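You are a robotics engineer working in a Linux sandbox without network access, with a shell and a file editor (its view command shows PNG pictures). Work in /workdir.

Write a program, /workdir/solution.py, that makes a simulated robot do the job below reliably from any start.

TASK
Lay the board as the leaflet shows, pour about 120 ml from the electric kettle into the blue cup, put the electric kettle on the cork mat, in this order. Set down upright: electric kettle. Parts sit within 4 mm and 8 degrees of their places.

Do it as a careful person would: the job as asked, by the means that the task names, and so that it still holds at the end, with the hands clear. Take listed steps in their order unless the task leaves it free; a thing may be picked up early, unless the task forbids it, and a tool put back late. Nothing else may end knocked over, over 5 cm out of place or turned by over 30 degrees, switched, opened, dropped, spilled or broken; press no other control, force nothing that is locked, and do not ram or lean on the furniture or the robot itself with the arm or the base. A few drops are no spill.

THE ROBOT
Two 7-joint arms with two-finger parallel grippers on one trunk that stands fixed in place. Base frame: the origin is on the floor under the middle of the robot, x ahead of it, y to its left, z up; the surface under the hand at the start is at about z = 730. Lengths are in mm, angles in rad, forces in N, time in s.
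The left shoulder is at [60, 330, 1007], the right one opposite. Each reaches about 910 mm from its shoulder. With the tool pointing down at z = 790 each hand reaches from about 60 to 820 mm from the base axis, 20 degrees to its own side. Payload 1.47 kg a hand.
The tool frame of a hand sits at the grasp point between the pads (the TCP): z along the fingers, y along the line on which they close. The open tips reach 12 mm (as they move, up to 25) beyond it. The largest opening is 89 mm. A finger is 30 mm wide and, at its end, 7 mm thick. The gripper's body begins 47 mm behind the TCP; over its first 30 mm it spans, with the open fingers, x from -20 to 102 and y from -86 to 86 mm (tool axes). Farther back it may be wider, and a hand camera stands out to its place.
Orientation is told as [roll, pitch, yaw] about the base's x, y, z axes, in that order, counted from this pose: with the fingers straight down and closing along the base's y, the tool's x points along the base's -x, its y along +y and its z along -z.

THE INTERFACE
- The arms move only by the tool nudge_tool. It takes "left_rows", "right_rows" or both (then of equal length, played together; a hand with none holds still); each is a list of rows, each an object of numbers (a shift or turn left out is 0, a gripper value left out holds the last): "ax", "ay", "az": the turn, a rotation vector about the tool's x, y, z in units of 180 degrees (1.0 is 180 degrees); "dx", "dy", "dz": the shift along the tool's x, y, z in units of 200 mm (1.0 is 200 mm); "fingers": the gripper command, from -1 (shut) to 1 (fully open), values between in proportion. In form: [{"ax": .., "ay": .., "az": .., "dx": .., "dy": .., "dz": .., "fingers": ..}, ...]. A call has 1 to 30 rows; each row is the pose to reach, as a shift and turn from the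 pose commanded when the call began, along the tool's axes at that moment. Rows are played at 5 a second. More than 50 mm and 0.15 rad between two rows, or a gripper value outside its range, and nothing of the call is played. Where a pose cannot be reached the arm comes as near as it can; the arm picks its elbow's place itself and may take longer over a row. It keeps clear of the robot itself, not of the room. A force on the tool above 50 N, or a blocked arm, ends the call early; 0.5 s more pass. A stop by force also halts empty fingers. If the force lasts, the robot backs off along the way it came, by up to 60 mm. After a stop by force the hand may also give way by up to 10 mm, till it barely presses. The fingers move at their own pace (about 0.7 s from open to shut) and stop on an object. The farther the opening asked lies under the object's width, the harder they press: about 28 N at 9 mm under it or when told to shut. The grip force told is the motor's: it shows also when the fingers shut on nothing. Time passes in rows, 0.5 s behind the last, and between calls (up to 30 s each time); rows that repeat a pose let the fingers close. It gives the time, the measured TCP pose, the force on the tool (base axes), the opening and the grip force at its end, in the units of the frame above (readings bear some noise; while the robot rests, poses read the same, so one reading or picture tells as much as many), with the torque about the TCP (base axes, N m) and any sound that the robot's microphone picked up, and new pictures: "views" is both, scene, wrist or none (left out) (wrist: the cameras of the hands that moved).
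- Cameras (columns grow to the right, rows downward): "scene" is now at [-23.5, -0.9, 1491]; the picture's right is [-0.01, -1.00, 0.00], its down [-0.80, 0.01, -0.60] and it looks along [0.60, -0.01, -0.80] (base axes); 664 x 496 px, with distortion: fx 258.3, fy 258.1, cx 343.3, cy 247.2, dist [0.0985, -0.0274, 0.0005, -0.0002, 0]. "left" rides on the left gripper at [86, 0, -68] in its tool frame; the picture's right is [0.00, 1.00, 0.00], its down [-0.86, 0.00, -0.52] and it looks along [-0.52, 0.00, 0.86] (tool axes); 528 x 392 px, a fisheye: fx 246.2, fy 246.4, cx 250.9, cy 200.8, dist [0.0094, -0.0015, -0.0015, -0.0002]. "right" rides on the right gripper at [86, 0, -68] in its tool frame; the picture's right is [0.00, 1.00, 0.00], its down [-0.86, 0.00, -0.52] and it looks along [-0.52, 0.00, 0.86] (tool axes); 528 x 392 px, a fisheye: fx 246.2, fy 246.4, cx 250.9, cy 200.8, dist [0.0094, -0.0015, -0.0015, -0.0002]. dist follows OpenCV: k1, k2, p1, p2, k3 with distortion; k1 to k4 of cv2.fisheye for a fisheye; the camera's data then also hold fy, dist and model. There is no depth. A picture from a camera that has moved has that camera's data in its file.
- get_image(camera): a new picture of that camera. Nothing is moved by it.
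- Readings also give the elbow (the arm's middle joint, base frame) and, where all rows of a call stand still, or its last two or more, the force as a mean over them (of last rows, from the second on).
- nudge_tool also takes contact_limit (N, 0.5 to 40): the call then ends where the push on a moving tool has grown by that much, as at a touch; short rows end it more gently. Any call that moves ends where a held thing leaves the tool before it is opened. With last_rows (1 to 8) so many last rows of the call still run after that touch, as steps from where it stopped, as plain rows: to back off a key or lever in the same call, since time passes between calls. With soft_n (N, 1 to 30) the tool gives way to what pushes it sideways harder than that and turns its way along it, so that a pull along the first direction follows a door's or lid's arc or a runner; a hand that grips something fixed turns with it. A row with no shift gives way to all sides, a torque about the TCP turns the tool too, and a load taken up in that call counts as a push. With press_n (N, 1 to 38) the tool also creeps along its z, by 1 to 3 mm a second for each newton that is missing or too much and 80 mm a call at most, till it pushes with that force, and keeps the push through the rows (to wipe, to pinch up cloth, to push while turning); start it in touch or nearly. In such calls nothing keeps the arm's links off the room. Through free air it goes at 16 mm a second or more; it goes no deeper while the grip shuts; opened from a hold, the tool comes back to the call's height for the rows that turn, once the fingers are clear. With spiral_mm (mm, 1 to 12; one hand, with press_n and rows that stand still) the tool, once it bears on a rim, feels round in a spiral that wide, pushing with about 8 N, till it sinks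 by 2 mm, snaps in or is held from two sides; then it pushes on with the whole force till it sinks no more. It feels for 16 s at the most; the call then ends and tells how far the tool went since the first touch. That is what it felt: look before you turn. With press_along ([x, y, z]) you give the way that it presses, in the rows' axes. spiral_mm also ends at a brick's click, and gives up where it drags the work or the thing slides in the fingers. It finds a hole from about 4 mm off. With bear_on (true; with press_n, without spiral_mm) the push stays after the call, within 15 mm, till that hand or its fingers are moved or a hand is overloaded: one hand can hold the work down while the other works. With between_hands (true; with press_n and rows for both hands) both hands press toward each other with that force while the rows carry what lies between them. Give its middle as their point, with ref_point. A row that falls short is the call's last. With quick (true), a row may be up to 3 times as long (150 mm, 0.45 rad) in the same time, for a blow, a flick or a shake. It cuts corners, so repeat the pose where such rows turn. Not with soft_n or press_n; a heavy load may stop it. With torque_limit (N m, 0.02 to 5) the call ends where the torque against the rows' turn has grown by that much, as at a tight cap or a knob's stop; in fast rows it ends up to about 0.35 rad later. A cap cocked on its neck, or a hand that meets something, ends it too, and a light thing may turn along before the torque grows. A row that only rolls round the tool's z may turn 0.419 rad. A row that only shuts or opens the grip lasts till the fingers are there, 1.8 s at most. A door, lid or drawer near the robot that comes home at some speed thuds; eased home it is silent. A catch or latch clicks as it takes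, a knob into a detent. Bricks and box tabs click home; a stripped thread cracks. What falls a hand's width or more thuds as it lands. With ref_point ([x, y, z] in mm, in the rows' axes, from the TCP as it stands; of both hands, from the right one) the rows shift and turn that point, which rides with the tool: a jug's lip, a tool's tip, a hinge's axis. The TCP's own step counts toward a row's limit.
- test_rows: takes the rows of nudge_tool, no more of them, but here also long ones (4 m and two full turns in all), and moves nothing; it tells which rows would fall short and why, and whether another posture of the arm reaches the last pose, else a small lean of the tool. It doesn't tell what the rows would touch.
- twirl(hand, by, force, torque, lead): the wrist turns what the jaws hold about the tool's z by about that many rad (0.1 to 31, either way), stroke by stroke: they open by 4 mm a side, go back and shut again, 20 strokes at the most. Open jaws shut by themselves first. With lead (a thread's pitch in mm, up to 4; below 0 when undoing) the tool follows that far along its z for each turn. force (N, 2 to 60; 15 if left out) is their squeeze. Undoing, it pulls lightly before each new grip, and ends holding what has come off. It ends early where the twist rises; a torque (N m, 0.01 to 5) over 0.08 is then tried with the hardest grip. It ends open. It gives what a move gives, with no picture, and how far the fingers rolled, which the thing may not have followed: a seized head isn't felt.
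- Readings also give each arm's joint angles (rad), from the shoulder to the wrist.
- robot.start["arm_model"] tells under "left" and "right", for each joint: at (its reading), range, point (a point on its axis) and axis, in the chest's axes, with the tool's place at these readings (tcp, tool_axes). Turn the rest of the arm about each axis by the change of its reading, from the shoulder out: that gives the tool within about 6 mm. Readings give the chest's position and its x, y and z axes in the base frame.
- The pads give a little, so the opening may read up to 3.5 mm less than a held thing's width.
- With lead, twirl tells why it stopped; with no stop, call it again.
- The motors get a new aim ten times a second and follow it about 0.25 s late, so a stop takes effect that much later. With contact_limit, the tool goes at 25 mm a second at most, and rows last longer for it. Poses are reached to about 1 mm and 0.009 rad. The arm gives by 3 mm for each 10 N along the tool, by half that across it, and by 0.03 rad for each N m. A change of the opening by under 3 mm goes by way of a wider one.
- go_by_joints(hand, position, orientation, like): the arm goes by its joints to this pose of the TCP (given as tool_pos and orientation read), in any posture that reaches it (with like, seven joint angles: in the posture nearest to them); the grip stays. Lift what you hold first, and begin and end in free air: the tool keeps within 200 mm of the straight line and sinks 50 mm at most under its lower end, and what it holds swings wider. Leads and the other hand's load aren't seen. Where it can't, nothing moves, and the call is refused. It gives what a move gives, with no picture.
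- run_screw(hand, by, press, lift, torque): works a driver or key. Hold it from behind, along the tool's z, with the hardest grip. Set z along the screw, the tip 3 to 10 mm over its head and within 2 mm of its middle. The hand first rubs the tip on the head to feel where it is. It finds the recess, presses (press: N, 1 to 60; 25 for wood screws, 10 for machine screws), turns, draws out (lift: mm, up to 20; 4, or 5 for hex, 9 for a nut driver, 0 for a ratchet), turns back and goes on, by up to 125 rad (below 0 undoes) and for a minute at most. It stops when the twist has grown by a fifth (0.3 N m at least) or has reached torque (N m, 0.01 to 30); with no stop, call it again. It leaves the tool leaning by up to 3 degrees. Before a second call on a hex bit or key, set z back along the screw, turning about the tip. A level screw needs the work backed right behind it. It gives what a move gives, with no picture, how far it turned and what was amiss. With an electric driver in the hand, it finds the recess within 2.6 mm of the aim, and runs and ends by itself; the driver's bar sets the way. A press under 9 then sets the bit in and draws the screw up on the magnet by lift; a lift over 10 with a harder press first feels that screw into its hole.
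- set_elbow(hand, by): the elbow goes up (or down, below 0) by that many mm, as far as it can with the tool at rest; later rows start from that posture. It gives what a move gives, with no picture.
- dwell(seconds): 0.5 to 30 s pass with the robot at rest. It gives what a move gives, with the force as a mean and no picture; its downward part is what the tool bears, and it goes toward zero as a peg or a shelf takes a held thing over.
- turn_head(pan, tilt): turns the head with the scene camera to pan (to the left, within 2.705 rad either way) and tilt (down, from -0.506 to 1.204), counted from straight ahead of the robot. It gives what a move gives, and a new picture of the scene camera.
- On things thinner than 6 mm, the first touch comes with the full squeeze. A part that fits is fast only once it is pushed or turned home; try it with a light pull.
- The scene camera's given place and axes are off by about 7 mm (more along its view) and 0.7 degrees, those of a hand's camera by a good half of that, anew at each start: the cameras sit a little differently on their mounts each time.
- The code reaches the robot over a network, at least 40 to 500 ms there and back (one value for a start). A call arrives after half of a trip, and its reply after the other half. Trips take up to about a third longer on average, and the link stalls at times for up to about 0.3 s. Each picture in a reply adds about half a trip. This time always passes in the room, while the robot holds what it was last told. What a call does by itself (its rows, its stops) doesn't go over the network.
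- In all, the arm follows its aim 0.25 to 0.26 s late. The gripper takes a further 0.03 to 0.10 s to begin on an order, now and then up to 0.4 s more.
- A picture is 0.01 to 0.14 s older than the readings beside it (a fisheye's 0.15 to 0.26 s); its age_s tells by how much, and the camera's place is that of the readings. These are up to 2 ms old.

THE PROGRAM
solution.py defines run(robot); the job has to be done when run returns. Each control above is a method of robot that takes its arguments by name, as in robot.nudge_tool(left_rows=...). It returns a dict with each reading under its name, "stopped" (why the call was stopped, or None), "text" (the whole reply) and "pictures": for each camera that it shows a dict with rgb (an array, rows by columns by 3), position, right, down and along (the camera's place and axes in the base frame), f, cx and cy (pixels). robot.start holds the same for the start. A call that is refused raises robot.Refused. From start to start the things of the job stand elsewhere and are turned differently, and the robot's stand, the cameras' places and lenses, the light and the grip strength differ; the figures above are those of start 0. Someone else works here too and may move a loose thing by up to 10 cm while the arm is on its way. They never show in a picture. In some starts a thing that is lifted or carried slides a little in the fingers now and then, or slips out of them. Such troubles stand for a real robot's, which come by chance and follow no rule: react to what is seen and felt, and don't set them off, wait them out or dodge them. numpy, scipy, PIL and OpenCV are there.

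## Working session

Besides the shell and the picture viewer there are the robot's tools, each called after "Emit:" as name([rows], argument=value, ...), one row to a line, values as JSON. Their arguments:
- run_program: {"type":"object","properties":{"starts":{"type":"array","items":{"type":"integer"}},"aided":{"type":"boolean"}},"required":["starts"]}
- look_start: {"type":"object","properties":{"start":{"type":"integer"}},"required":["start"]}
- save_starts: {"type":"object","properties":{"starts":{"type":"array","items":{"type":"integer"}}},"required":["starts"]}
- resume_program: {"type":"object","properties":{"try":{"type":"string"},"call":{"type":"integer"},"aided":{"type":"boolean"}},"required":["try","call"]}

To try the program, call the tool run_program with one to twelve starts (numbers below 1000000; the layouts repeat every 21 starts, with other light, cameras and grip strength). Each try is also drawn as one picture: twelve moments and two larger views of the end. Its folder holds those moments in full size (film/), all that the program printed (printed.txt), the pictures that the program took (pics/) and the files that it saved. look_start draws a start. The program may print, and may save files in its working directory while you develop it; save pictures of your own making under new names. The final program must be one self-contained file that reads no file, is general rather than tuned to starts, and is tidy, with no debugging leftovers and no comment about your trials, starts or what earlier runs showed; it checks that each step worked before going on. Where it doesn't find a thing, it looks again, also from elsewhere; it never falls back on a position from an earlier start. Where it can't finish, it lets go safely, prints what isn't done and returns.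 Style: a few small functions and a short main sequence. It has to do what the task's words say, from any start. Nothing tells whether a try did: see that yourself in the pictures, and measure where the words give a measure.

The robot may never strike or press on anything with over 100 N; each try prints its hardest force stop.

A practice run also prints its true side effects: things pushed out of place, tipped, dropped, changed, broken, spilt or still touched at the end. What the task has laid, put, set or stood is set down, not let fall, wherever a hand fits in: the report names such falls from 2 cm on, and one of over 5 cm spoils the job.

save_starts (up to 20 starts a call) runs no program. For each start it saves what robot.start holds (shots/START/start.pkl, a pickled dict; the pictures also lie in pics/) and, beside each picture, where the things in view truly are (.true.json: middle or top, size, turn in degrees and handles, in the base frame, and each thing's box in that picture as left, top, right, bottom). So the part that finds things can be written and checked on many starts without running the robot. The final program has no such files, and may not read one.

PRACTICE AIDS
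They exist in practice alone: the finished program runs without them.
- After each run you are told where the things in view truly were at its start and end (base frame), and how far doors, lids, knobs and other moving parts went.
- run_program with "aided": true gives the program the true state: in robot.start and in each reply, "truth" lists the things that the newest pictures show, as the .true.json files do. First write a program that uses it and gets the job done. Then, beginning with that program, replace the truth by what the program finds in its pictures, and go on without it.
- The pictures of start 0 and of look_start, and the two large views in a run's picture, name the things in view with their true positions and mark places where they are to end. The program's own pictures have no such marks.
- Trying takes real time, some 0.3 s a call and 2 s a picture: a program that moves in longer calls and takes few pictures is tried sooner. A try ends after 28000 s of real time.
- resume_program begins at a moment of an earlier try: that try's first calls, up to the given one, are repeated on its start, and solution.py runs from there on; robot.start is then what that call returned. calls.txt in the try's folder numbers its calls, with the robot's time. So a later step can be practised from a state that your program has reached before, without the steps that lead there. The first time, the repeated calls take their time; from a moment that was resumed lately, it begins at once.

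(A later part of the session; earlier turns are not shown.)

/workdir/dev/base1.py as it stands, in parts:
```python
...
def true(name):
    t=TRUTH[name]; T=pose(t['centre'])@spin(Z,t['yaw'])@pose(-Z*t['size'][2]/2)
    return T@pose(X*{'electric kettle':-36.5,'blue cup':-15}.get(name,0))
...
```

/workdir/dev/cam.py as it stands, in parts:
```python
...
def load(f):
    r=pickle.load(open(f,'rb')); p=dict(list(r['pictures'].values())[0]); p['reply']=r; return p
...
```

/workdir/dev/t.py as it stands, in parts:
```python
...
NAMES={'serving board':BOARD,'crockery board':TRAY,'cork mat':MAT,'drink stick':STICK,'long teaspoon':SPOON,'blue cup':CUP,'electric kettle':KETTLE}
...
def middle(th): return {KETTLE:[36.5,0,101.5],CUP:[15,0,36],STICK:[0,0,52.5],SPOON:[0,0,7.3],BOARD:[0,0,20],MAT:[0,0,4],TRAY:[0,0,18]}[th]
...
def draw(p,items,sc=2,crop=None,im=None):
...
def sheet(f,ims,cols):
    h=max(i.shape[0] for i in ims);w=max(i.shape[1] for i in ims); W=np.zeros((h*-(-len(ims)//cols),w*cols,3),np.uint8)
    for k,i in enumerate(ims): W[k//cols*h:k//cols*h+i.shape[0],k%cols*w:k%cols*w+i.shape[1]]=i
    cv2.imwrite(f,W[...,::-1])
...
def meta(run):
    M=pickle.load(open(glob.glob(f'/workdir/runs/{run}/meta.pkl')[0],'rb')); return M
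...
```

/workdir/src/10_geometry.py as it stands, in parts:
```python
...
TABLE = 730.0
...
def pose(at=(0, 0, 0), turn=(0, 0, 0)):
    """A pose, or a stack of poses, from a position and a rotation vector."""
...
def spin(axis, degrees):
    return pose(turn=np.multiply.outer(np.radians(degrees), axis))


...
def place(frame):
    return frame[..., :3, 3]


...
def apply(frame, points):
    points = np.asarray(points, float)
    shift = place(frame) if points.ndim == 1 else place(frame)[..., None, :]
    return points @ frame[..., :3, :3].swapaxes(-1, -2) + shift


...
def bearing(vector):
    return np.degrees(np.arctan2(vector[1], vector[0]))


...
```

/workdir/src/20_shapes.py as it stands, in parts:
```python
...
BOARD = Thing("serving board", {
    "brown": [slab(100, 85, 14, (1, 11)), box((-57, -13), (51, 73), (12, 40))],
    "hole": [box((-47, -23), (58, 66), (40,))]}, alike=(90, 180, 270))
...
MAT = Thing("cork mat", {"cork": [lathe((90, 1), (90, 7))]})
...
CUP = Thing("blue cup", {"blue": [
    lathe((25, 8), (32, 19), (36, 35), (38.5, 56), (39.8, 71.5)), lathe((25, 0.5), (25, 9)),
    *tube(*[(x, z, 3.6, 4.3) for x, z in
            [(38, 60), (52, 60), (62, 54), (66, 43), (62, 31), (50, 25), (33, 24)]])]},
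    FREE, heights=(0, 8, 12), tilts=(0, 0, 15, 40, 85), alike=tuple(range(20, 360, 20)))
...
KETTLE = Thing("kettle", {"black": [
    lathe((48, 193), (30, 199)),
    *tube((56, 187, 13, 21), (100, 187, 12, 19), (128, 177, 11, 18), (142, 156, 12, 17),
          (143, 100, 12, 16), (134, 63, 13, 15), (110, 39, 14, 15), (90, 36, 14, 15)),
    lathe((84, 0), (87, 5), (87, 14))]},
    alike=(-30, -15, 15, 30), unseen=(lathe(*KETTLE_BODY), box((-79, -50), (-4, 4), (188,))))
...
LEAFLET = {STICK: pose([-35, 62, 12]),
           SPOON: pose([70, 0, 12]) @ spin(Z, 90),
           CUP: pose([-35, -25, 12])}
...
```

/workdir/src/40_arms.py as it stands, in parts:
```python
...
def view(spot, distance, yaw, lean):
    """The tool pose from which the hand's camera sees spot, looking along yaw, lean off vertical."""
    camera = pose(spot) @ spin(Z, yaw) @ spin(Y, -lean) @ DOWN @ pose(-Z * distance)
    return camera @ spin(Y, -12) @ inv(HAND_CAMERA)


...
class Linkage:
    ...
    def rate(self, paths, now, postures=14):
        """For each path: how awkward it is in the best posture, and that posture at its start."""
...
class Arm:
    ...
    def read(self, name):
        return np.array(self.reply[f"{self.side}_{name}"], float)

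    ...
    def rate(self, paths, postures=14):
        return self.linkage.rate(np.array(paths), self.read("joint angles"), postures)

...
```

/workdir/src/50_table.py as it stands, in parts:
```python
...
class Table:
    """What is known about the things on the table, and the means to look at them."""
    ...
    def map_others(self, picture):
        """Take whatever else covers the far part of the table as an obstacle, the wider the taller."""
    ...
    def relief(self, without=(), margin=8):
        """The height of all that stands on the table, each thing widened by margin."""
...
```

```bash
cd /workdir && cat dev/shim.py dev/t.py dev/rep.py mont.py; ls runs; ls dev
```

```text
# ======== dev shim
import pickle as _pk, traceback as _tb, inspect as _in, time as _tm
_LOG=open('log.txt','w'); _META=[]; _TRUTH={}; _CLK=[0,0]
def log(*a):
    with np.printoptions(precision=1,suppress=True,linewidth=220): print('%d/%.0f'%(_CLK[1],_CLK[0]),*a,file=_LOG,flush=True)
_N={BOARD:'serving board',TRAY:'crockery board',MAT:'cork mat',STICK:'drink stick',SPOON:'long teaspoon',CUP:'blue cup',KETTLE:'electric kettle'}
_M={KETTLE:[36.5,0,101.5],CUP:[15,0,36],STICK:[0,0,52.5],SPOON:[0,0,7.3],BOARD:[0,0,20],MAT:[0,0,4],TRAY:[0,0,18]}
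def _err(th,T):
    t=_TRUTH.get(_N[th])
    if not t: return 'at',place(T),round(bearing(T[:3,0]))
    y=wrapped(bearing(T[:3,0])-t['yaw'])
    if th in (STICK,TRAY): y=wrapped(2*y)/2
    return np.r_[apply(T,_M[th])-t['centre'],y*(th is not MAT),np.degrees(np.arccos(min(1,T[2,2])))-t['tilt']]
def _where(): return '<'.join(f.function for f in _in.stack(0)[2:9] if f.function not in ('w','call','follow','<module>','run'))[:60]
class _Robot:
    def __init__(s,r): s.r=r; s.start=r.start; s.Refused=r.Refused; s.last=r.start; s.table=None
    def __getattr__(s,n):
        def call(**k):
            _CLK[1]+=1
            try: r=getattr(s.r,n)(**k)
            except s.Refused as e: log('!REFUSED',n,e,_where()); raise
            if 'left_tool_pos' in r: s.last=r; _CLK[0]=r['clock']
            for t in r.get('truth') or []:
                o=_TRUTH.get(t['name']); _TRUTH[t['name']]=t
                if o and t['name'] in ('serving board','crockery board','cork mat','cup','saucer','serving leaflet') and norm(np.subtract(o['centre'],t['centre']))>1.8: log('!MOVED',t['name'],o['centre'],t['centre'],o['yaw'],t['yaw'])
            for c in r.get('pictures') or {}:
                p=dict(r['pictures'][c]); p['rgb']=cv2.imencode('.png',p['rgb'])[1]
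                _META.append(dict(cam=c,pic=p,call=_CLK[1],where=_where(),truth=dict(_TRUTH),last={a:b for a,b in s.last.items() if a not in ('pictures','arm_model')}))
            h=k.get('hand') or ('left' if 'left_rows' in k else 'right')
            extra=[l[:150] for l in r['text'].split('\n') if n not in('get_image','turn_head') and not l.startswith(('clock','left_','right_','chest','head','right joints allow','left joints allow','stopped','truth'))]
            if n in('nudge_tool','go_by_joints'):
                log('.' if not (r['stopped'] or extra) else '!',n[:2],h[0],np.array(r[h+'_tool_pos']),'F',np.array(r[h+'_force']),'T',r[h+'_wrist_torque'],'g',r[h+'_finger_gap'],r[h+'_finger_force'],_where(),(r['stopped'] or '')[11:90],extra or '')
            elif extra: log('!',n,extra)
            return r
        return call
def _wrap(name,after):
    f=globals()[name]
    def w(*a,**k):
        r=f(*a,**k)
        if _in.stack(0)[1].function not in ('search','settle','<genexpr>','<listcomp>'): after(r,*a)
        return r
    globals()[name]=w
for _n in ('search','settle','refine'):
    _wrap(_n,lambda r,th,*a,_n=_n: log(' ',_n,th.name,'pic',len(_META)-1,'q %.2f'%r[1],_err(th,r[0]),_where()))
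def _final():
    t=_TRUTH.get('serving board')
    if not t: return
    B=pose([*t['centre'][:2],730])@spin(Z,t['yaw'])
    for p,s in LEAFLET.items(): log('=FINAL',p.name,_err(p,B@s))
_run=run
def run(robot):
    t0=_tm.time()
    try: _run(_Robot(robot))
    except Exception: log('!CRASH',_tb.format_exc())
    _final(); log('=real time',round(_tm.time()-t0),'cpu',round(_tm.process_time()))
    _pk.dump(_META,open('meta.pkl','wb'))
import glob,pickle,json,time,sys,os
for f in sorted(glob.glob('/workdir/src/*.py')): exec(compile(open(f).read(),f,'exec'))
np.set_printoptions(precision=2,suppress=True,linewidth=200)
NAMES={'serving board':BOARD,'crockery board':TRAY,'cork mat':MAT,'drink stick':STICK,'long teaspoon':SPOON,'blue cup':CUP,'electric kettle':KETTLE}
def topic(r,c=None,mount=None,gap=89):
    c=c or list(r['pictures'])[0]; m=np.eye(4) if mount is None else mount
    if c=='scene': return Picture(r['pictures'][c],m)
    return Picture(r['pictures'][c],m,gap)
def lp(f,mount=None,gap=89): return topic(pickle.load(open(f,'rb')),None,mount,gap)
def middle(th): return {KETTLE:[36.5,0,101.5],CUP:[15,0,36],STICK:[0,0,52.5],SPOON:[0,0,7.3],BOARD:[0,0,20],MAT:[0,0,4],TRAY:[0,0,18]}[th]
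def err(th,T,t):
    y=wrapped(bearing(T[:3,0])-t['yaw'])
    if th in (STICK,TRAY): y=wrapped(2*y)/2
    if th is MAT: y=0
    return np.r_[apply(T,middle(th))-t['centre'],y,np.degrees(np.arccos(min(1,T[2,2])))-t['tilt']]
def draw(p,items,sc=2,crop=None,im=None):
    im=cv2.resize(np.uint8(255*(p.rgb/255)**.7) if im is None else im,None,fx=sc,fy=sc,interpolation=cv2.INTER_CUBIC)
    im[cv2.resize(p.clear,im.shape[1::-1])<.5,2]=120; allp=[]
    for th,T in items:
        for pcs in th.pieces.values():
            u=p.pixels(apply(T,outline(pcs,apply(inv(T),place(p.camera)))[0])); allp.append(u)
            for x,y in np.int32(np.round((u+.5)*sc-.5)):
                if 0<=x<im.shape[1] and 0<=y<im.shape[0]: im[y,x]=(0,255,0)
    if crop:
        u=np.vstack(allp); c=(u.min(0)+u.max(0))/2*sc; im=cv2.getRectSubPix(im,(crop,crop),(int(c[0])+.5,int(c[1])+.5))
    return im
def sheet(f,ims,cols):
    h=max(i.shape[0] for i in ims);w=max(i.shape[1] for i in ims); W=np.zeros((h*-(-len(ims)//cols),w*cols,3),np.uint8)
    for k,i in enumerate(ims): W[k//cols*h:k//cols*h+i.shape[0],k%cols*w:k%cols*w+i.shape[1]]=i
    cv2.imwrite(f,W[...,::-1])
def gray(m): return np.uint8(np.dstack([m]*3)*255)
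def meta(run):
    M=pickle.load(open(glob.glob(f'/workdir/runs/{run}/meta.pkl')[0],'rb')); return M
def mp(m,mount=None):
    d=dict(m['pic']); d['rgb']=cv2.imdecode(d['rgb'],1)
    return Picture(d,np.eye(4) if mount is None else mount,None if m['cam']=='scene' else m['last'][m['cam']+'_finger_gap'])
def mtool(m,h): r=m['last']; return pose(r[h+'_tool_pos'],Rotation.from_euler('xyz',r[h+'_orientation']).as_rotvec())@DOWN
def rep(f,*pairs):
    s=open(f).read()
    for a,b in zip(pairs[::2],pairs[1::2]):
        assert s.count(a)==1,(s.count(a),a)
        s=s.replace(a,b)
    open(f,'w').write(s)
import sys,pickle
from PIL import Image, ImageDraw
# mont.py out cols scale rot files...
out,cols,sc,rot=sys.argv[1],int(sys.argv[2]),float(sys.argv[3]),int(sys.argv[4])
ims=[]
for f in sys.argv[5:]:
    crop=None
    if '@' in f: f,c=f.split('@'); crop=tuple(map(int,c.split(',')))
    if f.endswith('pkl'):
        r=pickle.load(open(f,'rb')); im=Image.fromarray(list(r['pictures'].values())[0]['rgb'] if 'pictures' in r else r['rgb'])
    else: im=Image.open(f).convert('RGB')
    if crop: im=im.crop(crop)
    if rot: im=im.rotate(180)
    im=im.resize((int(im.width*sc),int(im.height*sc)),Image.LANCZOS)
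    ImageDraw.Draw(im).text((2,2),f[-28:],fill=(255,255,0))
    ims.append(im)
w=max(i.width for i in ims);h=max(i.height for i in ims)
W=Image.new('RGB',(w*cols,h*((len(ims)+cols-1)//cols)))
for k,i in enumerate(ims): W.paste(i,(k%cols*w,k//cols*h))
W.save(out)
003_start0
004_start15
004_start19
004_start2
004_start6
004_start7
005_start7
006_start7
007_start1
008_start7
009_start7
010_start1
base0.py
base1.py
cam.py
rep.py
shim.py
t.py
```

View /workdir/start0/pics/000_scene.png

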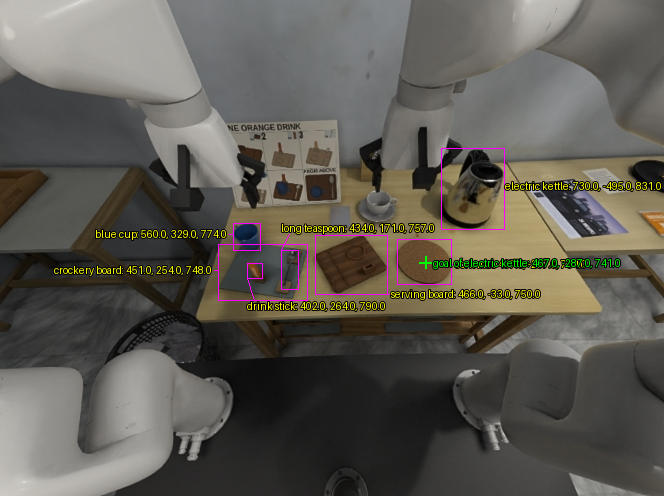

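```bash
cd /workdir && ls runs/010_start1 runs/009_start7 runs/008_start7 | head -80; grep -n "" runs/010_start1/log.txt | sed -n 1,200p | cut -c1-190 | grep -v '^[0-9]*:[0-9/]* \. .*circle'
```

```text
runs/008_start7:
calls.txt
film
film.png
log.txt
pics
printed.txt
snap01.pkl
snap02.pkl
snap03.pkl
snap04.pkl
snap05.pkl
snap06.pkl
snap07.pkl
snap08.pkl
snap09.pkl
snap10.pkl
snap11.pkl
snap12.pkl
snap13.pkl
snap14.pkl
snap15.pkl
snap16.pkl
snap17.pkl
snap18.pkl
snap19.pkl
snap20.pkl
snap21.pkl
snap22.pkl
snap23.pkl
snap24.pkl
snap25.pkl
snap26.pkl
snap27.pkl
snap28.pkl
solution.py

runs/009_start7:
calls.txt
film
film.png
log.txt
pics
printed.txt
snap01.pkl
snap02.pkl
snap03.pkl
snap04.pkl
snap05.pkl
snap06.pkl
snap07.pkl
snap08.pkl
snap09.pkl
snap10.pkl
snap11.pkl
snap12.pkl
snap13.pkl
snap14.pkl
snap15.pkl
snap16.pkl
snap17.pkl
snap18.pkl
snap19.pkl
snap20.pkl
solution.py

runs/010_start1:
calls.txt
film
film.png
log.txt
meta.pkl
pics
printed.txt
solution.py
1:1/2 . go l [ 329.9  479.8 1149.6] F [ 0.  -0.3 -0.2] T [-0.02, 0.01, 0.0] g 88.5 0.0 travel<survey<_run_code<_run_module_as_main  
2:2/4 . go r [ 330.2 -480.1 1149.9] F [ 0.5 -0.3  0.8] T [0.01, 0.01, 0.04] g 88.4 0.0 travel<survey<_run_code<_run_module_as_main  
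3:3/5   search serving board pic 0 q 0.97 [ 6.6  6.7  0.  -0.2  0. ] survey<_run_code<_run_module_as_main
4:3/5   search crockery board pic 0 q 0.87 ('at', array([399.3, 327.5, 730. ]), -91) survey<_run_code<_run_module_as_main
5:3/5   search blue cup pic 0 q 0.95 [18.  12.3 -7.  29.  90.9] survey<_run_code<_run_module_as_main
6:3/5   search cork mat pic 0 q 0.78 [6.  3.9 0.  0.  0. ] survey<_run_code<_run_module_as_main
7:3/5   search kettle pic 0 q 0.86 [ 2.9 -5.5  0.5 -4.2  0. ] survey<_run_code<_run_module_as_main
13:12/28   search serving board pic 4 q 0.96 [-2.1  0.2  0.  -0.5  0. ] calibrate<_run_code<_run_module_as_main
14:12/28   refine serving board pic 4 q 0.97 [-0.4  0.   0.   0.1  0. ] calibrate<_run_code<_run_module_as_main
20:20/45   search drink stick pic 7 q 0.62 [ 0.4 -0.3  0.5 -0.3  0. ] find<lay<_run_code
21:21/48 . nu l [429.3 334.2 952. ] F [-0.1 -0.1 -0.4] T [0.03, -0.04, 0.03] g 88.5 0.0 move<travel<pick_up<lay  
22:22/50 . go l [343.5 315.6 949.6] F [ 0.3 -0.7  0.2] T [-0.01, 0.0, -0.03] g 88.5 0.1 travel<pick_up<lay<_run_code  
23:23/51 . nu l [343.  315.3 905.2] F [ 0.3 -0.1 -0.5] T [0.02, 0.0, -0.02] g 88.5 0.0 move<travel<pick_up<lay  
24:24/53 . nu l [343.9 316.8 877.7] F [-0.5 -0.5 -0.2] T [0.0, 0.02, -0.01] g 38.8 0.1 move<pick_up<lay  
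25:25/53   refine drink stick pic 8 q 0.75 [ 0.1 -0.5 -4.4  0.1  3.7] pick_up<lay<_run_code
26:26/56 . nu l [343.4 315.  836.5] F [ 0.6 -0.1 -0.2] T [-0.02, 0.01, 0.01] g 38.8 0.1 move<pick_up<lay  
27:27/56   refine drink stick pic 9 q 0.72 [ 0.4 -2.2 -2.8 -2.2  3.6] pick_up<lay<_run_code
28:27/56   settle drink stick pic 9 q 0.64 [ 0.3 -0.3  0.5 -1.7  0. ] pick_up<lay<_run_code
29:28/57 . nu l [343.8 315.1 834.2] F [ 0.8 -0.3 -0.3] T [-0.02, 0.02, 0.01] g 38.8 0.0 move<move_exactly<pick_up<lay  
30:29/58 . nu l [343.2 316.1 833. ] F [ 0.2  0.2 -0.1] T [0.01, -0.02, 0.03] g 38.8 0.1 move<move_exactly<pick_up<lay  
31:30/59 . nu l [343.2 315.9 834.1] F [ 0.2 -0.4  0.1] T [-0.03, -0.01, 0.0] g 38.8 0.1 move<move_exactly<pick_up<lay  
32:31/61 . nu l [342.8 315.7 807.6] F [-0.6 -0.4 -0.8] T [-0.02, -0.01, -0.04] g 29.0 0.1 move<pick_up<lay  
33:32/62 . nu l [343.1 315.7 805.9] F [-0.8  1.2  0.2] T [0.02, -0.02, 0.0] g 29.0 0.0 move<move_exactly<pick_up<lay  
34:33/63 . nu l [343.7 314.6 805.7] F [-0.3  0.1  0.6] T [-0.01, 0.0, 0.02] g 29.0 0.0 move<move_exactly<pick_up<lay  
35:34/64 . nu l [342.8 316.3 805.9] F [-0.4  0.  -0.5] T [0.01, 0.01, 0.01] g 29.0 0.0 move<move_exactly<pick_up<lay  
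36:35/66 . nu l [342.9 316.3 805.9] F [ 0.   0.7 -0.2] T [0.01, 0.01, -0.03] g 6.9 26.9 grip<pick_up<lay  
37:36/68 . nu l [343.4 316.6 849.3] F [ 1.1 -0.5 -0.3] T [-0.02, -0.01, 0.03] g 6.9 27.4 move<pick_up<lay  
38:37/73 . nu l [508.9  85.  853.6] F [ 0.  -0.7  0.5] T [-0.01, 0.02, 0.02] g 6.9 27.5 carry<set_in_place<lay  
39:38/74 . nu l [507.9  85.3 850.3] F [-1.1 -0.4 -0.1] T [0.01, -0.01, 0.0] g 6.9 27.6 move<set_in_place<lay  
40:39/74   refine serving board pic 10 q 0.88 [-0.4  0.3  0.   0.2  0. ] follow_board<set_in_place<lay
41:40/76 . nu l [508.3  85.4 839.8] F [ 0.   0.5 -0.6] T [0.0, 0.01, -0.01] g 6.9 27.8 move<move_exactly<feel_into_slot<set_in_place<lay  
42:41/77 . nu l [508.5  85.4 840.2] F [0.  0.1 0.5] T [-0.01, -0.04, -0.03] g 6.9 28.0 move<move_exactly<feel_into_slot<set_in_place<lay  
43:42/78 . nu l [507.2  86.3 841.4] F [0.4 0.4 0.5] T [0.0, -0.02, 0.0] g 6.9 27.7 move<move_exactly<feel_into_slot<set_in_place<lay  
44:43/80 . nu l [508.5  85.8 833.5] F [0.4 1.  0.7] T [-0.02, 0.03, -0.03] g 6.9 27.7 move<feel_into_slot<set_in_place<lay  
45:44/83 ! nu l [508.8  85.7 810.1] F [ 0.9 -0.2  0.6] T [0.01, 0.0, 0.0] g 6.9 27.8 move<set_in_place<lay row 14 (left hand): the force on the tool changed by as much as was asked; the  
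46:45/85 . nu l [508.7  85.7 810.1] F [ 0.9  0.1 -0.2] T [-0.01, -0.01, 0.01] g 28.6 0.0 grip<let_go<set_in_place<lay  
47:46/88 . nu l [508.3  85.2 885.5] F [-0.6 -1.2  0.6] T [-0.02, 0.02, -0.05] g 28.6 0.0 move<let_go<set_in_place<lay  
54:55/102   search drink stick pic 13 q 0.72 [-0.6  0.2  0.5 -0.3  0. ] find<lay<_run_code
55:55/102   refine serving board pic 13 q 0.86 [ 0.3  0.6  0.  -0.2  0. ] follow_board<lay<_run_code
61:63/117   search teaspoon pic 16 q 0.77 [-1.1  0.1  0.3  0.6  0. ] find<lay<_run_code
67:71/132   search teaspoon pic 19 q 0.75 [-1.   0.2  0.3  0.8  0. ] find<lay<_run_code
68:72/136 . nu l [415.5 238.5 949.8] F [ 0.1  0.1 -1.3] T [-0.03, -0.01, 0.02] g 88.6 0.0 move<travel<pick_up<lay  
69:73/137 . go l [397.8 231.4 950. ] F [ 0.8  0.4 -0.5] T [-0.02, 0.02, 0.0] g 88.6 0.0 travel<pick_up<lay<_run_code  
70:74/139 . nu l [398.7 231.8 878. ] F [-0.4  0.1  0.5] T [0.02, 0.0, 0.01] g 88.6 0.0 move<travel<pick_up<lay  
71:75/140 . nu l [397.9 231.  847.9] F [-0.6  0.5  0. ] T [0.01, 0.05, 0.0] g 37.8 0.1 move<pick_up<lay  
72:76/140   refine teaspoon pic 20 q 0.73 [-2.1  0.2 -1.9  0.1  0.2] pick_up<lay<_run_code
73:77/143 . nu l [397.5 230.1 806.7] F [ 0.5 -0.2  0. ] T [-0.01, 0.03, -0.02] g 37.8 0.0 move<pick_up<lay  
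74:78/143   refine teaspoon pic 21 q 0.78 [-2.7 -0.1 -0.5  0.3  1.7] pick_up<lay<_run_code
75:78/143   settle teaspoon pic 21 q 0.75 [-1.6  0.   0.3  0.5  0. ] pick_up<lay<_run_code
76:79/145 . nu l [397.9 231.  805.8] F [0.1 0.4 0.1] T [0.03, -0.01, -0.01] g 37.8 0.0 move<move_exactly<pick_up<lay  
77:80/146 . nu l [396.6 232.1 805.1] F [-0.7 -0.5  0.7] T [0.01, 0.03, 0.01] g 37.8 0.1 move<move_exactly<pick_up<lay  
78:81/147 . nu l [397.7 230.9 805.2] F [-0.2 -0.3  0.7] T [-0.05, 0.03, 0.02] g 37.8 0.1 move<move_exactly<pick_up<lay  
79:82/149 . nu l [397.5 231.4 780.2] F [-0.9  0.4  0.9] T [0.06, 0.0, 0.0] g 28.0 0.0 move<pick_up<lay  
80:83/150 . nu l [397.7 231.4 777.6] F [0.6 0.3 0.3] T [0.01, 0.01, -0.01] g 28.0 0.0 move<move_exactly<pick_up<lay  
81:84/151 . nu l [398.  230.1 776.9] F [ 1.  -0.2  1. ] T [0.04, 0.01, -0.04] g 28.0 0.0 move<move_exactly<pick_up<lay  
82:85/152 . nu l [396.6 231.5 777.2] F [0.1 0.2 0.1] T [0.0, 0.02, 0.0] g 28.0 0.1 move<move_exactly<pick_up<lay  
83:86/154 . nu l [396.6 231.4 777.2] F [-0.7  0.5  0.1] T [0.0, 0.01, -0.01] g 6.7 27.0 grip<pick_up<lay  
84:87/156 . nu l [396.6 230.  820. ] F [0.3 0.5 0.3] T [0.02, 0.05, -0.01] g 6.7 27.5 move<pick_up<lay  
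85:88/160 . nu l [454.7 -19.3 813.6] F [-0.7  0.2 -0.4] T [0.0, -0.01, 0.04] g 6.7 27.2 carry<set_in_place<lay  
86:89/162 . nu l [456.5 -21.5 790.8] F [ 0.5 -0.4 -0.6] T [0.01, 0.0, 0.01] g 6.7 27.3 move<set_in_place<lay  
87:90/162   refine serving board pic 22 q 0.64 [ 0.9 -0.1  0.  -0.1  0. ] follow_board<set_in_place<lay
88:91/164 . nu l [456.4 -22.1 778.2] F [-0.1  0.7 -0.7] T [-0.03, -0.03, -0.02] g 6.7 27.5 move<move_exactly<set_in_place<lay  
89:92/165 . nu l [455.6 -22.6 778.3] F [-0.4 -0.1 -0.2] T [-0.02, 0.0, 0.02] g 6.7 27.0 move<move_exactly<set_in_place<lay  
90:93/166 . nu l [456.8 -21.1 776.9] F [-0.3  0.3 -0.3] T [0.01, -0.02, 0.01] g 6.7 27.1 move<move_exactly<set_in_place<lay  
91:94/168 ! nu l [456.5 -22.5 769.5] F [-0.5 -0.1  0.5] T [-0.02, -0.01, -0.01] g 6.7 27.2 move<set_in_place<lay row 6 (left hand): the force on the tool changed by as much as was asked; the
92:95/170 . nu l [456.5 -22.5 769. ] F [ 0.3  0.8 -0.9] T [0.03, 0.03, 0.04] g 28.0 0.0 grip<let_go<set_in_place<lay  
93:96/172 . nu l [455.6 -21.9 844.5] F [-0.2  1.3  0.2] T [0.03, 0.01, -0.03] g 28.0 0.2 move<let_go<set_in_place<lay  
100:105/189   search teaspoon pic 25 q 0.80 [-1.  -0.   1.5  0.6 -6.4] find<lay<_run_code
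101:105/189   refine serving board pic 25 q 0.77 [ 1.1  0.8  0.  -0.2  0. ] follow_board<lay<_run_code
102:106/192 . nu l [473.3 -17.  950.3] F [-0.7  0.4 -1.2] T [0.0, -0.01, -0.02] g 88.9 0.1 move<travel<pick_up<lay  
103:107/193 . go l [459.2  -6.9 949.8] F [0.3 0.8 0.7] T [-0.02, -0.03, 0.02] g 88.9 0.1 travel<pick_up<lay<_run_code  
104:108/195 . nu l [459.6  -7.6 869.3] F [0.8 0.3 0. ] T [-0.04, 0.01, 0.03] g 88.9 0.1 move<travel<pick_up<lay  
105:109/197 . nu l [457.3 -10.8 840.3] F [ 0.6 -0.1  1.1] T [0.0, -0.01, -0.02] g 39.0 0.0 move<pick_up<lay  
106:110/197   refine teaspoon pic 26 q 0.83 [-2.  -0.1 -0.   0.1 -5.8] pick_up<lay<_run_code
107:111/199 . nu l [457.9 -15.  799.4] F [-0.7  0.4  1.2] T [-0.03, 0.0, 0.01] g 39.0 0.1 move<pick_up<lay  
108:112/199   refine teaspoon pic 27 q 0.62 [-2.  -0.4  0.2  0.1 -6. ] pick_up<lay<_run_code
109:112/199   settle teaspoon pic 27 q 0.75 [-1.3 -0.1  1.4  0.3 -5.2] pick_up<lay<_run_code
110:113/201 . nu l [457.3 -13.7 798.3] F [-0.6 -0.6  0.4] T [0.01, 0.01, 0.01] g 39.0 0.1 move<move_exactly<pick_up<lay  
111:114/202 . nu l [457.5 -14.5 798.6] F [ 0.   1.1 -0.5] T [0.02, 0.0, 0.02] g 39.0 0.1 move<move_exactly<pick_up<lay  
112:115/203 . nu l [457.5 -14.6 798.7] F [0.4 0.7 0.1] T [0.0, 0.0, -0.01] g 39.0 0.0 move<move_exactly<pick_up<lay  
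113:116/205 ! nu l [457.1 -18.  775.5] F [-0.5  0.5  1.3] T [0.08, 0.0, 0.02] g 28.9 0.2 move<pick_up<lay row 6 (left hand): the force on the tool changed by as much as was asked; the c 
114:117/206 . nu l [457.2 -17.9 775.5] F [-0.6 -0.9 -0.1] T [-0.05, 0.01, 0.01] g 28.9 0.1 grip<let_go<pick_up<lay  
115:118/209 . nu l [457.9  -7.2 850.2] F [ 0.   0.2 -0.5] T [0.01, -0.02, -0.02] g 28.9 0.1 move<let_go<pick_up<lay  
122:127/225   search teaspoon pic 30 q 0.78 [ -1.1   0.3   0.3   1.  -13. ] find<lay<_run_code
123:127/225   refine serving board pic 30 q 0.77 [0.8 0.7 0.  0.  0. ] follow_board<lay<_run_code
129:135/242   search blue cup pic 33 q 0.68 [ 0.1 -0.6  0.   0.   0. ] find<lay<_run_code
130:136/251 . nu l [607.8 304.1 949.7] F [ 0.  -0.6 -0.8] T [0.03, 0.01, 0.01] g 88.5 0.1 move<travel<pick_up<lay  
131:137/253 . go l [547.3 318.6 950.2] F [-0.4 -0.4 -1.2] T [-0.03, -0.04, 0.0] g 88.5 0.1 travel<pick_up<lay<_run_code  
132:138/254 . nu l [545.9 318.7 893.7] F [-1.  -1.1 -0.2] T [0.01, 0.02, -0.03] g 88.5 0.1 move<travel<pick_up<lay  
133:139/256 . nu l [547.3 318.2 866.4] F [-0.1 -0.3  0.2] T [-0.01, 0.03, 0.02] g 88.5 0.1 move<pick_up<lay  
134:140/256   refine blue cup pic 34 q 0.79 [-0.5  2.6 -1.5 -0.3  1.8] pick_up<lay<_run_code
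135:141/259 . nu l [548.  318.  827.4] F [ 1.1  0.4 -0.8] T [0.03, 0.0, -0.03] g 88.5 0.1 move<pick_up<lay  
136:142/259   refine blue cup pic 35 q 0.64 [-0.1  1.   0.5  0.7  0.7] pick_up<lay<_run_code
137:142/259   settle blue cup pic 35 q 0.62 [-0.1 -0.4  0.   0.3  0. ] pick_up<lay<_run_code
138:143/261 . nu l [547.4 318.9 824.8] F [-0.2  0.2  0.2] T [-0.01, 0.0, 0.02] g 88.5 0.2 move<move_exactly<pick_up<lay  
139:144/262 . nu l [547.4 318.1 823.3] F [-0.4 -0.2  0.3] T [0.04, 0.03, 0.03] g 88.5 0.0 move<move_exactly<pick_up<lay  
140:145/263 . nu l [546.4 318.  824.7] F [-0.1  0.2 -0.4] T [-0.03, 0.01, -0.04] g 88.5 0.1 move<move_exactly<pick_up<lay  
141:146/265 . nu l [547.9 319.4 797.8] F [0.9 0.1 0.3] T [-0.03, -0.01, 0.0] g 88.5 0.0 move<pick_up<lay  
142:147/266 . nu l [547.3 318.3 795.3] F [ 1.2 -0.5  0.1] T [0.02, 0.01, 0.02] g 88.5 0.0 move<move_exactly<pick_up<lay  
143:148/267 . nu l [546.5 318.6 796.7] F [-0.5  0.1  0.8] T [-0.01, 0.04, -0.02] g 88.5 0.0 move<move_exactly<pick_up<lay  
144:149/268 . nu l [547.3 319.1 795.5] F [ 0.9 -0.2 -0.1] T [0.01, 0.03, 0.0] g 88.5 0.1 move<move_exactly<pick_up<lay  
145:150/269 . nu l [547.4 318.9 795.8] F [ 0.3 -0.1 -1.2] T [-0.02, 0.02, 0.01] g 79.7 27.5 grip<pick_up<lay  
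146:151/271 . nu l [547.6 320.  838.1] F [ 0.6 -0.3  0.1] T [0.0, 0.05, 0.03] g 79.7 27.2 move<pick_up<lay  
147:152/276 . nu l [421.6  81.3 853.4] F [ 0.   0.9 -1.1] T [0.01, 0.0, 0.02] g 79.7 27.4 carry<set_in_place<lay  
148:153/278 . nu l [423.   82.3 830.8] F [ 0.5 -0.4 -2.1] T [0.02, 0.02, 0.02] g 79.7 28.0 move<set_in_place<lay  
149:154/278   refine serving board pic 36 q 0.50 [-0.5  0.7  0.   0.2  0. ] follow_board<set_in_place<lay
150:155/280 . nu l [422.3  80.8 815.9] F [ 0.3  0.1 -2.4] T [0.0, 0.01, -0.01] g 79.7 28.1 move<move_exactly<set_in_place<lay  
151:156/281 . nu l [420.1  81.9 815.5] F [ 0.7 -0.1 -1.6] T [0.03, -0.01, 0.01] g 79.7 27.6 move<move_exactly<set_in_place<lay  
152:157/282 . nu l [421.7  82.2 816.2] F [ 0.1 -0.2 -0.9] T [-0.03, -0.01, -0.01] g 79.7 27.4 move<move_exactly<set_in_place<lay  
153:158/284 ! nu l [421.2  81.1 807.7] F [ 0.9 -0.7 -1.8] T [0.04, -0.01, 0.0] g 79.7 27.3 move<set_in_place<lay row 6 (left hand): the force on the tool changed by as much as was asked; the
154:159/286 . nu l [421.1  81.2 807.6] F [ 0.3 -0.3  0.4] T [0.02, 0.0, 0.02] g 88.9 0.0 grip<let_go<set_in_place<lay  
155:160/288 . nu l [420.7  81.8 881.6] F [ 1.  -0.1 -0.2] T [0.02, -0.02, 0.0] g 88.9 0.1 move<let_go<set_in_place<lay  
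161:168/301   search blue cup pic 39 q 0.79 [-0.9 -0.1  0.   0.5  0. ] find<lay<_run_code
162:168/301   refine serving board pic 39 q 0.66 [ 1.2  0.7  0.  -0.3  0. ] follow_board<lay<_run_code
163:169/308 . nu l [453.3  47.  949.7] F [ 0.6 -0.5 -0.2] T [0.01, -0.01, -0.02] g 88.9 0.1 move<travel<_run_code  
164:170/313 . go l [ 329.9  479.6 1150. ] F [ 0.7 -0.3  0.2] T [0.01, -0.01, 0.01] g 88.9 0.1 travel<_run_code<_run_module_as_main  
168:176/324 ! nu r [ 567.5 -518.6 1117.6] F [ 0.1  0.3 -1. ] T [-0.02, 0.02, 0.05] g 88.4 0.0 circle<find<_run_code  ['right hand out of reach, approached as far as the arm can: row 3 (row 3
169:177/324 !REFUSED nudge_tool row 1 steps farther than a row can; nothing moved circle<find<_run_code
170:177/324 !CRASH Traceback (most recent call last):
171:  File "solution.py", line 938, in run
172:    try: _run(_Robot(robot))
173:         ~~~~^^^^^^^^^^^^^^^
174:  File "solution.py", line 883, in run
175:    table.find(KETTLE)
176:    ~~~~~~~~~~^^^^^^^^
177:  File "solution.py", line 696, in find
178:    pictures = self.circle(self.right, spot + Z * 50, (-60, -20, 20), 35, 330)
179:  File "solution.py", line 675, in circle
180:    arm.follow(arm.smooth(path, 35, 0.14))
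181:    ~~~~~~~~~~^^^^^^^^^^^^^^^^^^^^^^^^^^^^
182:  File "solution.py", line 542, in follow
183:    self.reply = self.robot.nudge_tool(**{f"{self.side}_rows": rows}, **options)
184:                 ~~~~~~~~~~~~~~~~~~~~~^^^^^^^^^^^^^^^^^^^^^^^^^^^^^^^^^^^^^^^^^^
185:  File "solution.py", line 905, in call
186:    try: r=getattr(s.r,n)(**k)
187:           ~~~~~~~~~~~~~~^^^^^
190:           ~~~~~~~~~~~~^^
193:Refused: row 1 steps farther than a row can; nothing moved
194:
195:177/324 =FINAL drink stick [-0.3 -0.9  0.5  0.   0. ]
196:177/324 =FINAL teaspoon [ -2.6  -2.    0.3   0.  -13. ]
197:177/324 =FINAL blue cup [0.3 0.1 0.  0.  0. ]
198:177/324 =real time 330 cpu 39
```

```bash
cd /workdir && nproc && free -g | head -2 && ls shots/0 shots/0/pics && cat > dev/lay21.py <<'E'
exec(open('/workdir/dev/t.py').read())
class FakeRobot:
    class Refused(Exception): pass
    def __init__(s,n): s.start=pickle.load(open(f'/workdir/shots/{n}/start.pkl','rb'))
def truths(n):
    T={}
    for f in glob.glob(f'/workdir/shots/{n}/pics/*.true.json'):
        j=json.load(open(f))
        for t in (j if isinstance(j,list) else j.get('things') or j.get('truth')): T[t['name']]=t
    return T
def frame_of(th,t): return pose(t['centre'])@spin(Z,t['yaw'])@pose(-np.array(middle(th),float))
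def fake(n):
    tb=Table(FakeRobot(n)); T=truths(n)
    for k,th in NAMES.items():
        if k in T: tb.at[th]=frame_of(th,T[k])
    return tb,T
E
python3 - <<'E'
exec(open('/workdir/dev/lay21.py').read())
for n in range(21):
    tb,T=fake(n)
    k=tb.at.get(KETTLE)
    d=place(k)[:2]-[60,-330]
    print(n,'K',place(k)[:2].round(),round(bearing(k[:3,0])),'dist',round(norm(d)),'rad',round(bearing(d)),'mat',place(tb.at[MAT])[:2].round(),'board',place(tb.at[BOARD])[:2].round(),round(bearing(tb.at[BOARD][:3,0])),'cupseat',place(tb.at[BOARD]@LEAFLET[CUP])[:2].round(),'white',T.get('cup',{}).get('centre'))
print(list(T))
E
```

```text
2
               total        used        free      shared  buff/cache   available
Mem:               3           0           3           0           0           3
shots/0:
pics
start.pkl

shots/0/pics:
000_left.json
000_left.png
000_left.true.json
000_right.json
000_right.png
000_right.true.json
000_scene.json
000_scene.png
000_scene.true.json
0 K [ 694. -491.] -6 dist 654 rad -14 mat [ 467. -287.] board [466. -33.] 116 cupseat [504. -53.] white None
1 K [ 690. -447.] -119 dist 640 rad -11 mat [ 379. -207.] board [448.  48.] -88 cupseat [422.  82.] white [664.0, -117.0, 767.0]
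2 K [ 661. -437.] -50 dist 610 rad -10 mat [ 349. -404.] board [354. -79.] 144 cupseat [397. -79.] white None
3 K [ 800. -385.] 105 dist 743 rad -4 mat [ 452. -306.] board [490.   9.] 99 cupseat [520. -22.] white None
4 K [ 670. -463.] -4 dist 624 rad -12 mat [ 420. -324.] board [393. -37.] -174 cupseat [425.  -8.] white None
5 K [ 776. -359.] -101 dist 717 rad -2 mat [ 461. -377.] board [399. -81.] 167 cupseat [439. -65.] white [614.0, -167.0, 767.0]
6 K [ 753. -433.] 70 dist 700 rad -8 mat [ 457. -323.] board [411.  57.] -177 cupseat [445.  84.] white [664.0, -67.0, 767.0]
7 K [ 598. -313.] -85 dist 538 rad 2 mat [ 312. -258.] board [395.  11.] 122 cupseat [435.  -5.] white [614.0, -117.0, 767.0]
8 K [ 714. -357.] 71 dist 655 rad -2 mat [ 445. -201.] board [407.  96.] -167 cupseat [435. 128.] white [664.0, -67.0, 767.0]
9 K [ 626. -391.] 29 dist 569 rad -6 mat [ 370. -283.] board [367.  -1.] -156 cupseat [389.  36.] white [614.0, -117.0, 767.0]
10 K [ 691. -394.] -87 dist 634 rad -6 mat [ 387. -272.] board [450. -29.] -89 cupseat [424.   6.] white None
11 K [ 627. -491.] -89 dist 590 rad -16 mat [ 359. -389.] board [380. -33.] -101 cupseat [362.   6.] white None
12 K [ 686. -364.] 73 dist 627 rad -3 mat [ 420. -311.] board [448.  51.] -176 cupseat [481.  78.] white None
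13 K [ 750. -200.] -96 dist 702 rad 11 mat [ 424. -289.] board [367.  74.] 146 cupseat [410.  75.] white None
14 K [ 768. -410.] -39 dist 712 rad -6 mat [ 470. -364.] board [435. -82.] 69 cupseat [ 446. -124.] white None
15 K [ 726. -397.] -88 dist 669 rad -6 mat [ 409. -296.] board [350.  26.] -24 cupseat [308.  17.] white [614.0, -117.0, 767.0]
16 K [ 752. -289.] 76 dist 693 rad 3 mat [ 478. -235.] board [395.  59.] -23 cupseat [353.  50.] white [614.0, -17.0, 767.0]
17 K [ 757. -463.] 13 dist 710 rad -11 mat [ 510. -318.] board [399. -24.] 30 cupseat [381. -63.] white None
18 K [ 780. -325.] 42 dist 720 rad 0 mat [ 497. -259.] board [416.  68.] -170 cupseat [446.  99.] white None
19 K [ 724. -453.] 108 dist 676 rad -10 mat [ 393. -299.] board [365. -17.] -72 cupseat [330.   9.] white [614.0, -117.0, 767.0]
20 K [ 702. -294.] 70 dist 643 rad 3 mat [ 446. -206.] board [475. 102.] 16 cupseat [448.  68.] white None
['serving board', 'drink stick', 'long teaspoon', 'blue cup', 'electric kettle', 'cork mat', 'crockery board']
```

```bash
cd /workdir && cat > /tmp/a.py <<'E'
exec(open('/workdir/dev/lay21.py').read())
M=meta('010_start1'); tb,T=fake(1); p=mp(M[0])
tb.map_others(p)
r=tb.relief(margin=0)-TABLE
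im=cv2.applyColorMap(np.uint8(np.clip(r,0,255)),cv2.COLORMAP_JET)[::-1,::-1,::-1]
sheet('/tmp/a.png',[draw(p,[],1),cv2.resize(im,None,fx=2,fy=2,interpolation=0)],2)
for n in (0,3,7,13,17):
  tb,T=fake(n); k=tb.at[KETTLE]; spot=apply(k,KETTLE.points.mean(0)); print(n,spot)
  for lean,d in ((35,330),(45,330),(50,380)):
    V=[view(spot,d,y,lean) for y in (-60,-45,-30,-15,0,15,30,45)]
    print(lean,d,tb.right.rate([[v] for v in V])[0], place(V[4]),V[4][:3,2])
E
python3 /tmp/a.py
```

```text
0 [ 770.65 -499.27  839.23]
35 330 [ 2.76  0.19  0.49  0.53  0.37  0.39  2.   29.59] [ 682.63 -499.27 1067.53] [ 0.27  0.   -0.96]
45 330 [0.15 0.13 0.32 0.33 0.52 0.31 0.36 1.8 ] [ 644.32 -499.27 1048.78] [ 0.44  0.   -0.9 ]
50 380 [0.11 0.1  0.13 0.27 1.1  0.75 0.4  1.26] [ 588.24 -499.27 1069.11] [ 0.51  0.   -0.86]
3 [ 780.42 -310.52  839.23]
35 330 [23.35  1.32  0.1   0.33  0.87  0.51  0.24  0.85] [ 692.41 -310.52 1067.53] [ 0.27  0.   -0.96]
45 330 [1.8  0.09 0.09 0.2  1.   0.34 0.24 0.24] [ 654.1  -310.52 1048.78] [ 0.44  0.   -0.9 ]
50 380 [1.43 0.08 0.09 0.12 0.4  0.38 0.26 0.25] [ 598.01 -310.52 1069.11] [ 0.51  0.   -0.86]
7 [ 604.56 -389.71  839.23]
35 330 [0.04 0.06 0.09 0.62 0.71 0.26 0.23 0.18] [ 516.55 -389.71 1067.53] [ 0.27  0.   -0.96]
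45 330 [0.07 0.12 0.18 0.29 0.58 0.34 0.28 0.23] [ 478.24 -389.71 1048.78] [ 0.44  0.   -0.9 ]
50 380 [0.07 0.14 0.22 0.34 0.56 0.39 0.32 0.24] [ 422.15 -389.71 1069.11] [ 0.51  0.   -0.86]
13 [ 741.73 -276.65  839.23]
35 330 [2.77 0.06 0.06 0.19 1.94 2.94 0.2  0.19] [ 653.71 -276.65 1067.53] [ 0.27  0.   -0.96]
45 330 [0.12 0.07 0.1  0.14 0.52 0.76 0.26 0.23] [ 615.41 -276.65 1048.78] [ 0.44  0.   -0.9 ]
50 380 [0.21 0.07 0.12 0.18 0.36 0.47 0.35 0.25] [ 559.32 -276.65 1069.11] [ 0.51  0.   -0.86]
17 [ 832.82 -445.81  839.23]
35 330 [116.4   19.77   4.06   2.91   2.82   4.19  33.96 139.86] [ 744.81 -445.81 1067.53] [ 0.27  0.   -0.96]
45 330 [4.86 0.2  0.49 0.42 0.41 0.36 0.43 7.43] [ 706.5  -445.81 1048.78] [ 0.44  0.   -0.9 ]
50 380 [1.38 0.13 0.15 0.32 0.49 0.33 0.4  3.47] [ 650.41 -445.81 1069.11] [ 0.51  0.   -0.86]
```

View /tmp/a.png

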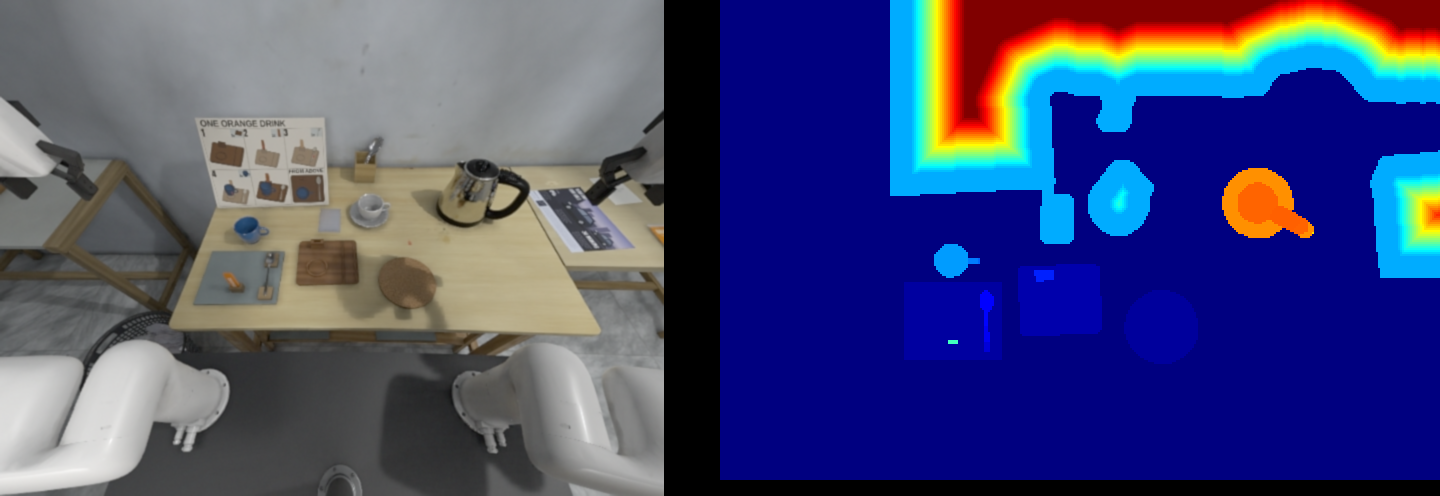

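```bash
cd /workdir && cat runs/009_start7/log.txt | cut -c1-200 | head -70; sed -n '/^def run/,$p' runs/009_start7/solution.py | head -60; python3 mont.py /tmp/a.png 3 1 0 runs/009_start7/snap{01,05,09,13,17,20}.pkl
```

```text
plan [ 1.302 -0.178 -0.684  2.464  0.141  0.55   2.42 ] 2.730513073867453e-12
112.2 jump l [415.   48.7 910.5] err [-0.3  0.4  0.1] 0.005 F [ 0.1 -0.2  0.5] T [-0.02  0.   -0.02] gap 88.6 0.0  
  q [ 1.274 -0.175 -0.656  2.463  0.154  0.555  2.412]
plan [ 1.158 -0.757 -1.608  2.764 -0.311 -0.675 -0.642] 2.5780061529267453
117.1 jump r [ 543.3 -462.1  997. ] err [ 0.3 -0.1 -0.6] 0.005 F [0.  0.3 0.1] T [ 0.    0.03 -0.01] gap 89.1 0.0  
  q [ 1.162 -0.756 -1.618  2.761 -0.323 -0.677 -0.639]
  weigh [  0.025   0.075 -10.142  -1.167  -0.01   -0.009] [0.584 0.024] gap 37.1
   TRUE electric kettle [610.0, -357.0, 912.0] -88.0 14 
[0. 0. 0.] [   3.515 -230.639   12.71 ] [  56.024 -223.     -15.012]
tilt 20 20 -69.0 spout-cup [  2.554 -16.334 208.78 ] in tool [  -0.623 -231.314    9.406] []
  weigh [-0.188 -0.25  -9.65  -0.988 -0.366 -0.   ] [0.415 0.016] gap 37.6
tilt 30 31 -71.0 spout-cup [  9.315 -13.547 191.658] in tool [  -1.061 -230.175   12.3  ] []
  weigh [ -0.15    0.113 -10.     -0.794  -0.275  -0.006] [0.436 0.021] gap 37.6
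tilt 40 35 -72.0 spout-cup [  9.483  -6.112 191.609] in tool [  17.039 -228.751   13.932] []
  weigh [ 0.35   0.013 -9.938 -0.684 -0.191 -0.005] [0.394 0.019] gap 35.2
tilt 45 39 -72.0 spout-cup [  9.492  -1.14  182.537] in tool [  40.689 -224.979   16.627] []
  weigh [-0.012 -0.163 -9.887 -0.585 -0.176  0.002] [0.521 0.013] gap 31.2
tilt 50 43 -73.0 spout-cup [  9.106   1.916 175.491] in tool [  67.081 -218.132   19.366] []
  weigh [ 0.113 -0.125 -9.7   -0.479 -0.134 -0.007] [0.598 0.016] gap 27.2
tilt 55 54 -70.0 spout-cup [  3.897 -11.725 141.402] in tool [  70.718 -216.434   19.57 ] []
  weigh [-0.012  0.088 -9.925 -0.184 -0.06   0.006] [0.435 0.021] gap 27.2
tilt 60 60 -70.0 spout-cup [  5.678 -13.619 124.224] in tool [  71.303 -215.79    19.683] []
  weigh [-0.475  0.237 -9.912 -0.016 -0.001  0.005] [0.203 0.017] gap 27.2
tilt 64 64 -70.0 spout-cup [  4.144 -13.644 113.108] in tool [  69.315 -216.278   20.273] []
  weigh [ 0.025 -0.05  -9.888  0.104  0.041 -0.006] [0.516 0.016] gap 27.2
tilt 68 68 -70.0 spout-cup [  4.823 -13.257 100.314] in tool [  71.359 -217.192   20.581] []
  weigh [ -0.125   0.25  -10.1     0.19    0.064   0.006] [0.49  0.018] gap 27.2
tilt 72 71 -70.0 spout-cup [  4.217 -12.089  95.954] in tool [  71.972 -216.037   20.271] []
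  weigh [-0.05  -0.112 -9.963  0.295  0.107 -0.003] [0.453 0.011] gap 27.2
tilt 76 74 -72.0 spout-cup [ 7.519 -5.922 96.817] in tool [  80.564 -211.438   22.941] []
  weigh [ -0.037  -0.05  -10.113   0.333   0.15    0.001] [0.459 0.013] gap 26.7
tilt 80 79 -67.0 spout-cup [ -2.737 -10.832  94.127] in tool [  85.003 -211.863   16.925] []
  weigh [-0.088 -0.188 -9.438  0.445  0.191  0.001] [0.568 0.026] gap 26.7
tilt 84 83 -66.0 spout-cup [ -1.594 -14.988  94.903] in tool [  83.066 -210.951    9.567] []
  weigh [-0.037 -0.125 -8.488  0.501  0.191  0.001] [0.362 0.021] gap 27.5
{'name': 'blue cup', 'centre': [427.0, 7.0, 778.0], 'size': [110.0, 80.0, 72.0], 'yaw': 122.0, 'tilt': 0, 'foot_top_z': [742.0, 814.0]}
  weigh [ 0.308  0.158 -8.117 -1.084 -0.085 -0.002] [0.544 0.018] gap 27.6
def run(robot):
    L,R=begin(robot)
    R.snap('scene'); K=true('electric kettle'); C=true('blue cup')[:3,3]
    H=pose([144,0,130])@spin(Z,-90)@spin(Y,75)@DOWN
    G=K@H; pre=G@pose(-Z*70)
    L.jump(view(C+Z*70,210,-70,50)); L.snap()
    def P(t,back=15,hz=None):
        h=max(835,765+188*np.cos(np.radians(t))+8) if hz is None else hz
        return pose([C[0],C[1],h])@spin(Z,-70)@pose(X*back)@spin(Y,-t)@pose(-SP)
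    R.jump(lifted(pre,120),pre,G,P(0)@H,P(45)@H,P(90)@H)
    R.move(pre,gap=50); R.move(G,15); R.move(G); R.grip(0)
    R.move(lifted(G,40),3); R.move(lifted(G,110),10); weigh(R); R.snap('scene'); tr('electric kettle'); log(inv(K@inv(G))[:3,:3]@np.zeros(3),apply(inv(R.pose),apply(ktrue(),SP)),apply(inv(H),SP))
    Hn=inv(ktrue())@R.pose
    R.move(P(10,hz=1020)@Hn,15,.06)
    for t in [20,30,40,45,50,55,60,64,68,72,76,80,84]:
        R.move(P(t)@Hn,8,.02); r=L.snap(); Hn=inv(ktrue())@R.pose
        log('tilt',t,TRUTH['electric kettle']['tilt'],TRUTH['electric kettle']['yaw'],'spout-cup',apply(ktrue(),SP)-C,'in tool',apply(inv(Hn),SP),[l for l in r['text'].split('\n') if 'sound' in l]); w=weigh(R,8)
        if t==20: w0=w
        if w[2]-w0[2]>1.3: break
    L.snap(); R.snap('scene'); log(TRUTH['blue cup'])
    R.move(P(40)@Hn,15,.06);R.move(P(10,hz=1020)@Hn,15,.06); R.move(lifted(G,110),15,.06); weigh(R); L.snap(); L.move(view(C+Z*70,170,-70,20)); L.snap()
```

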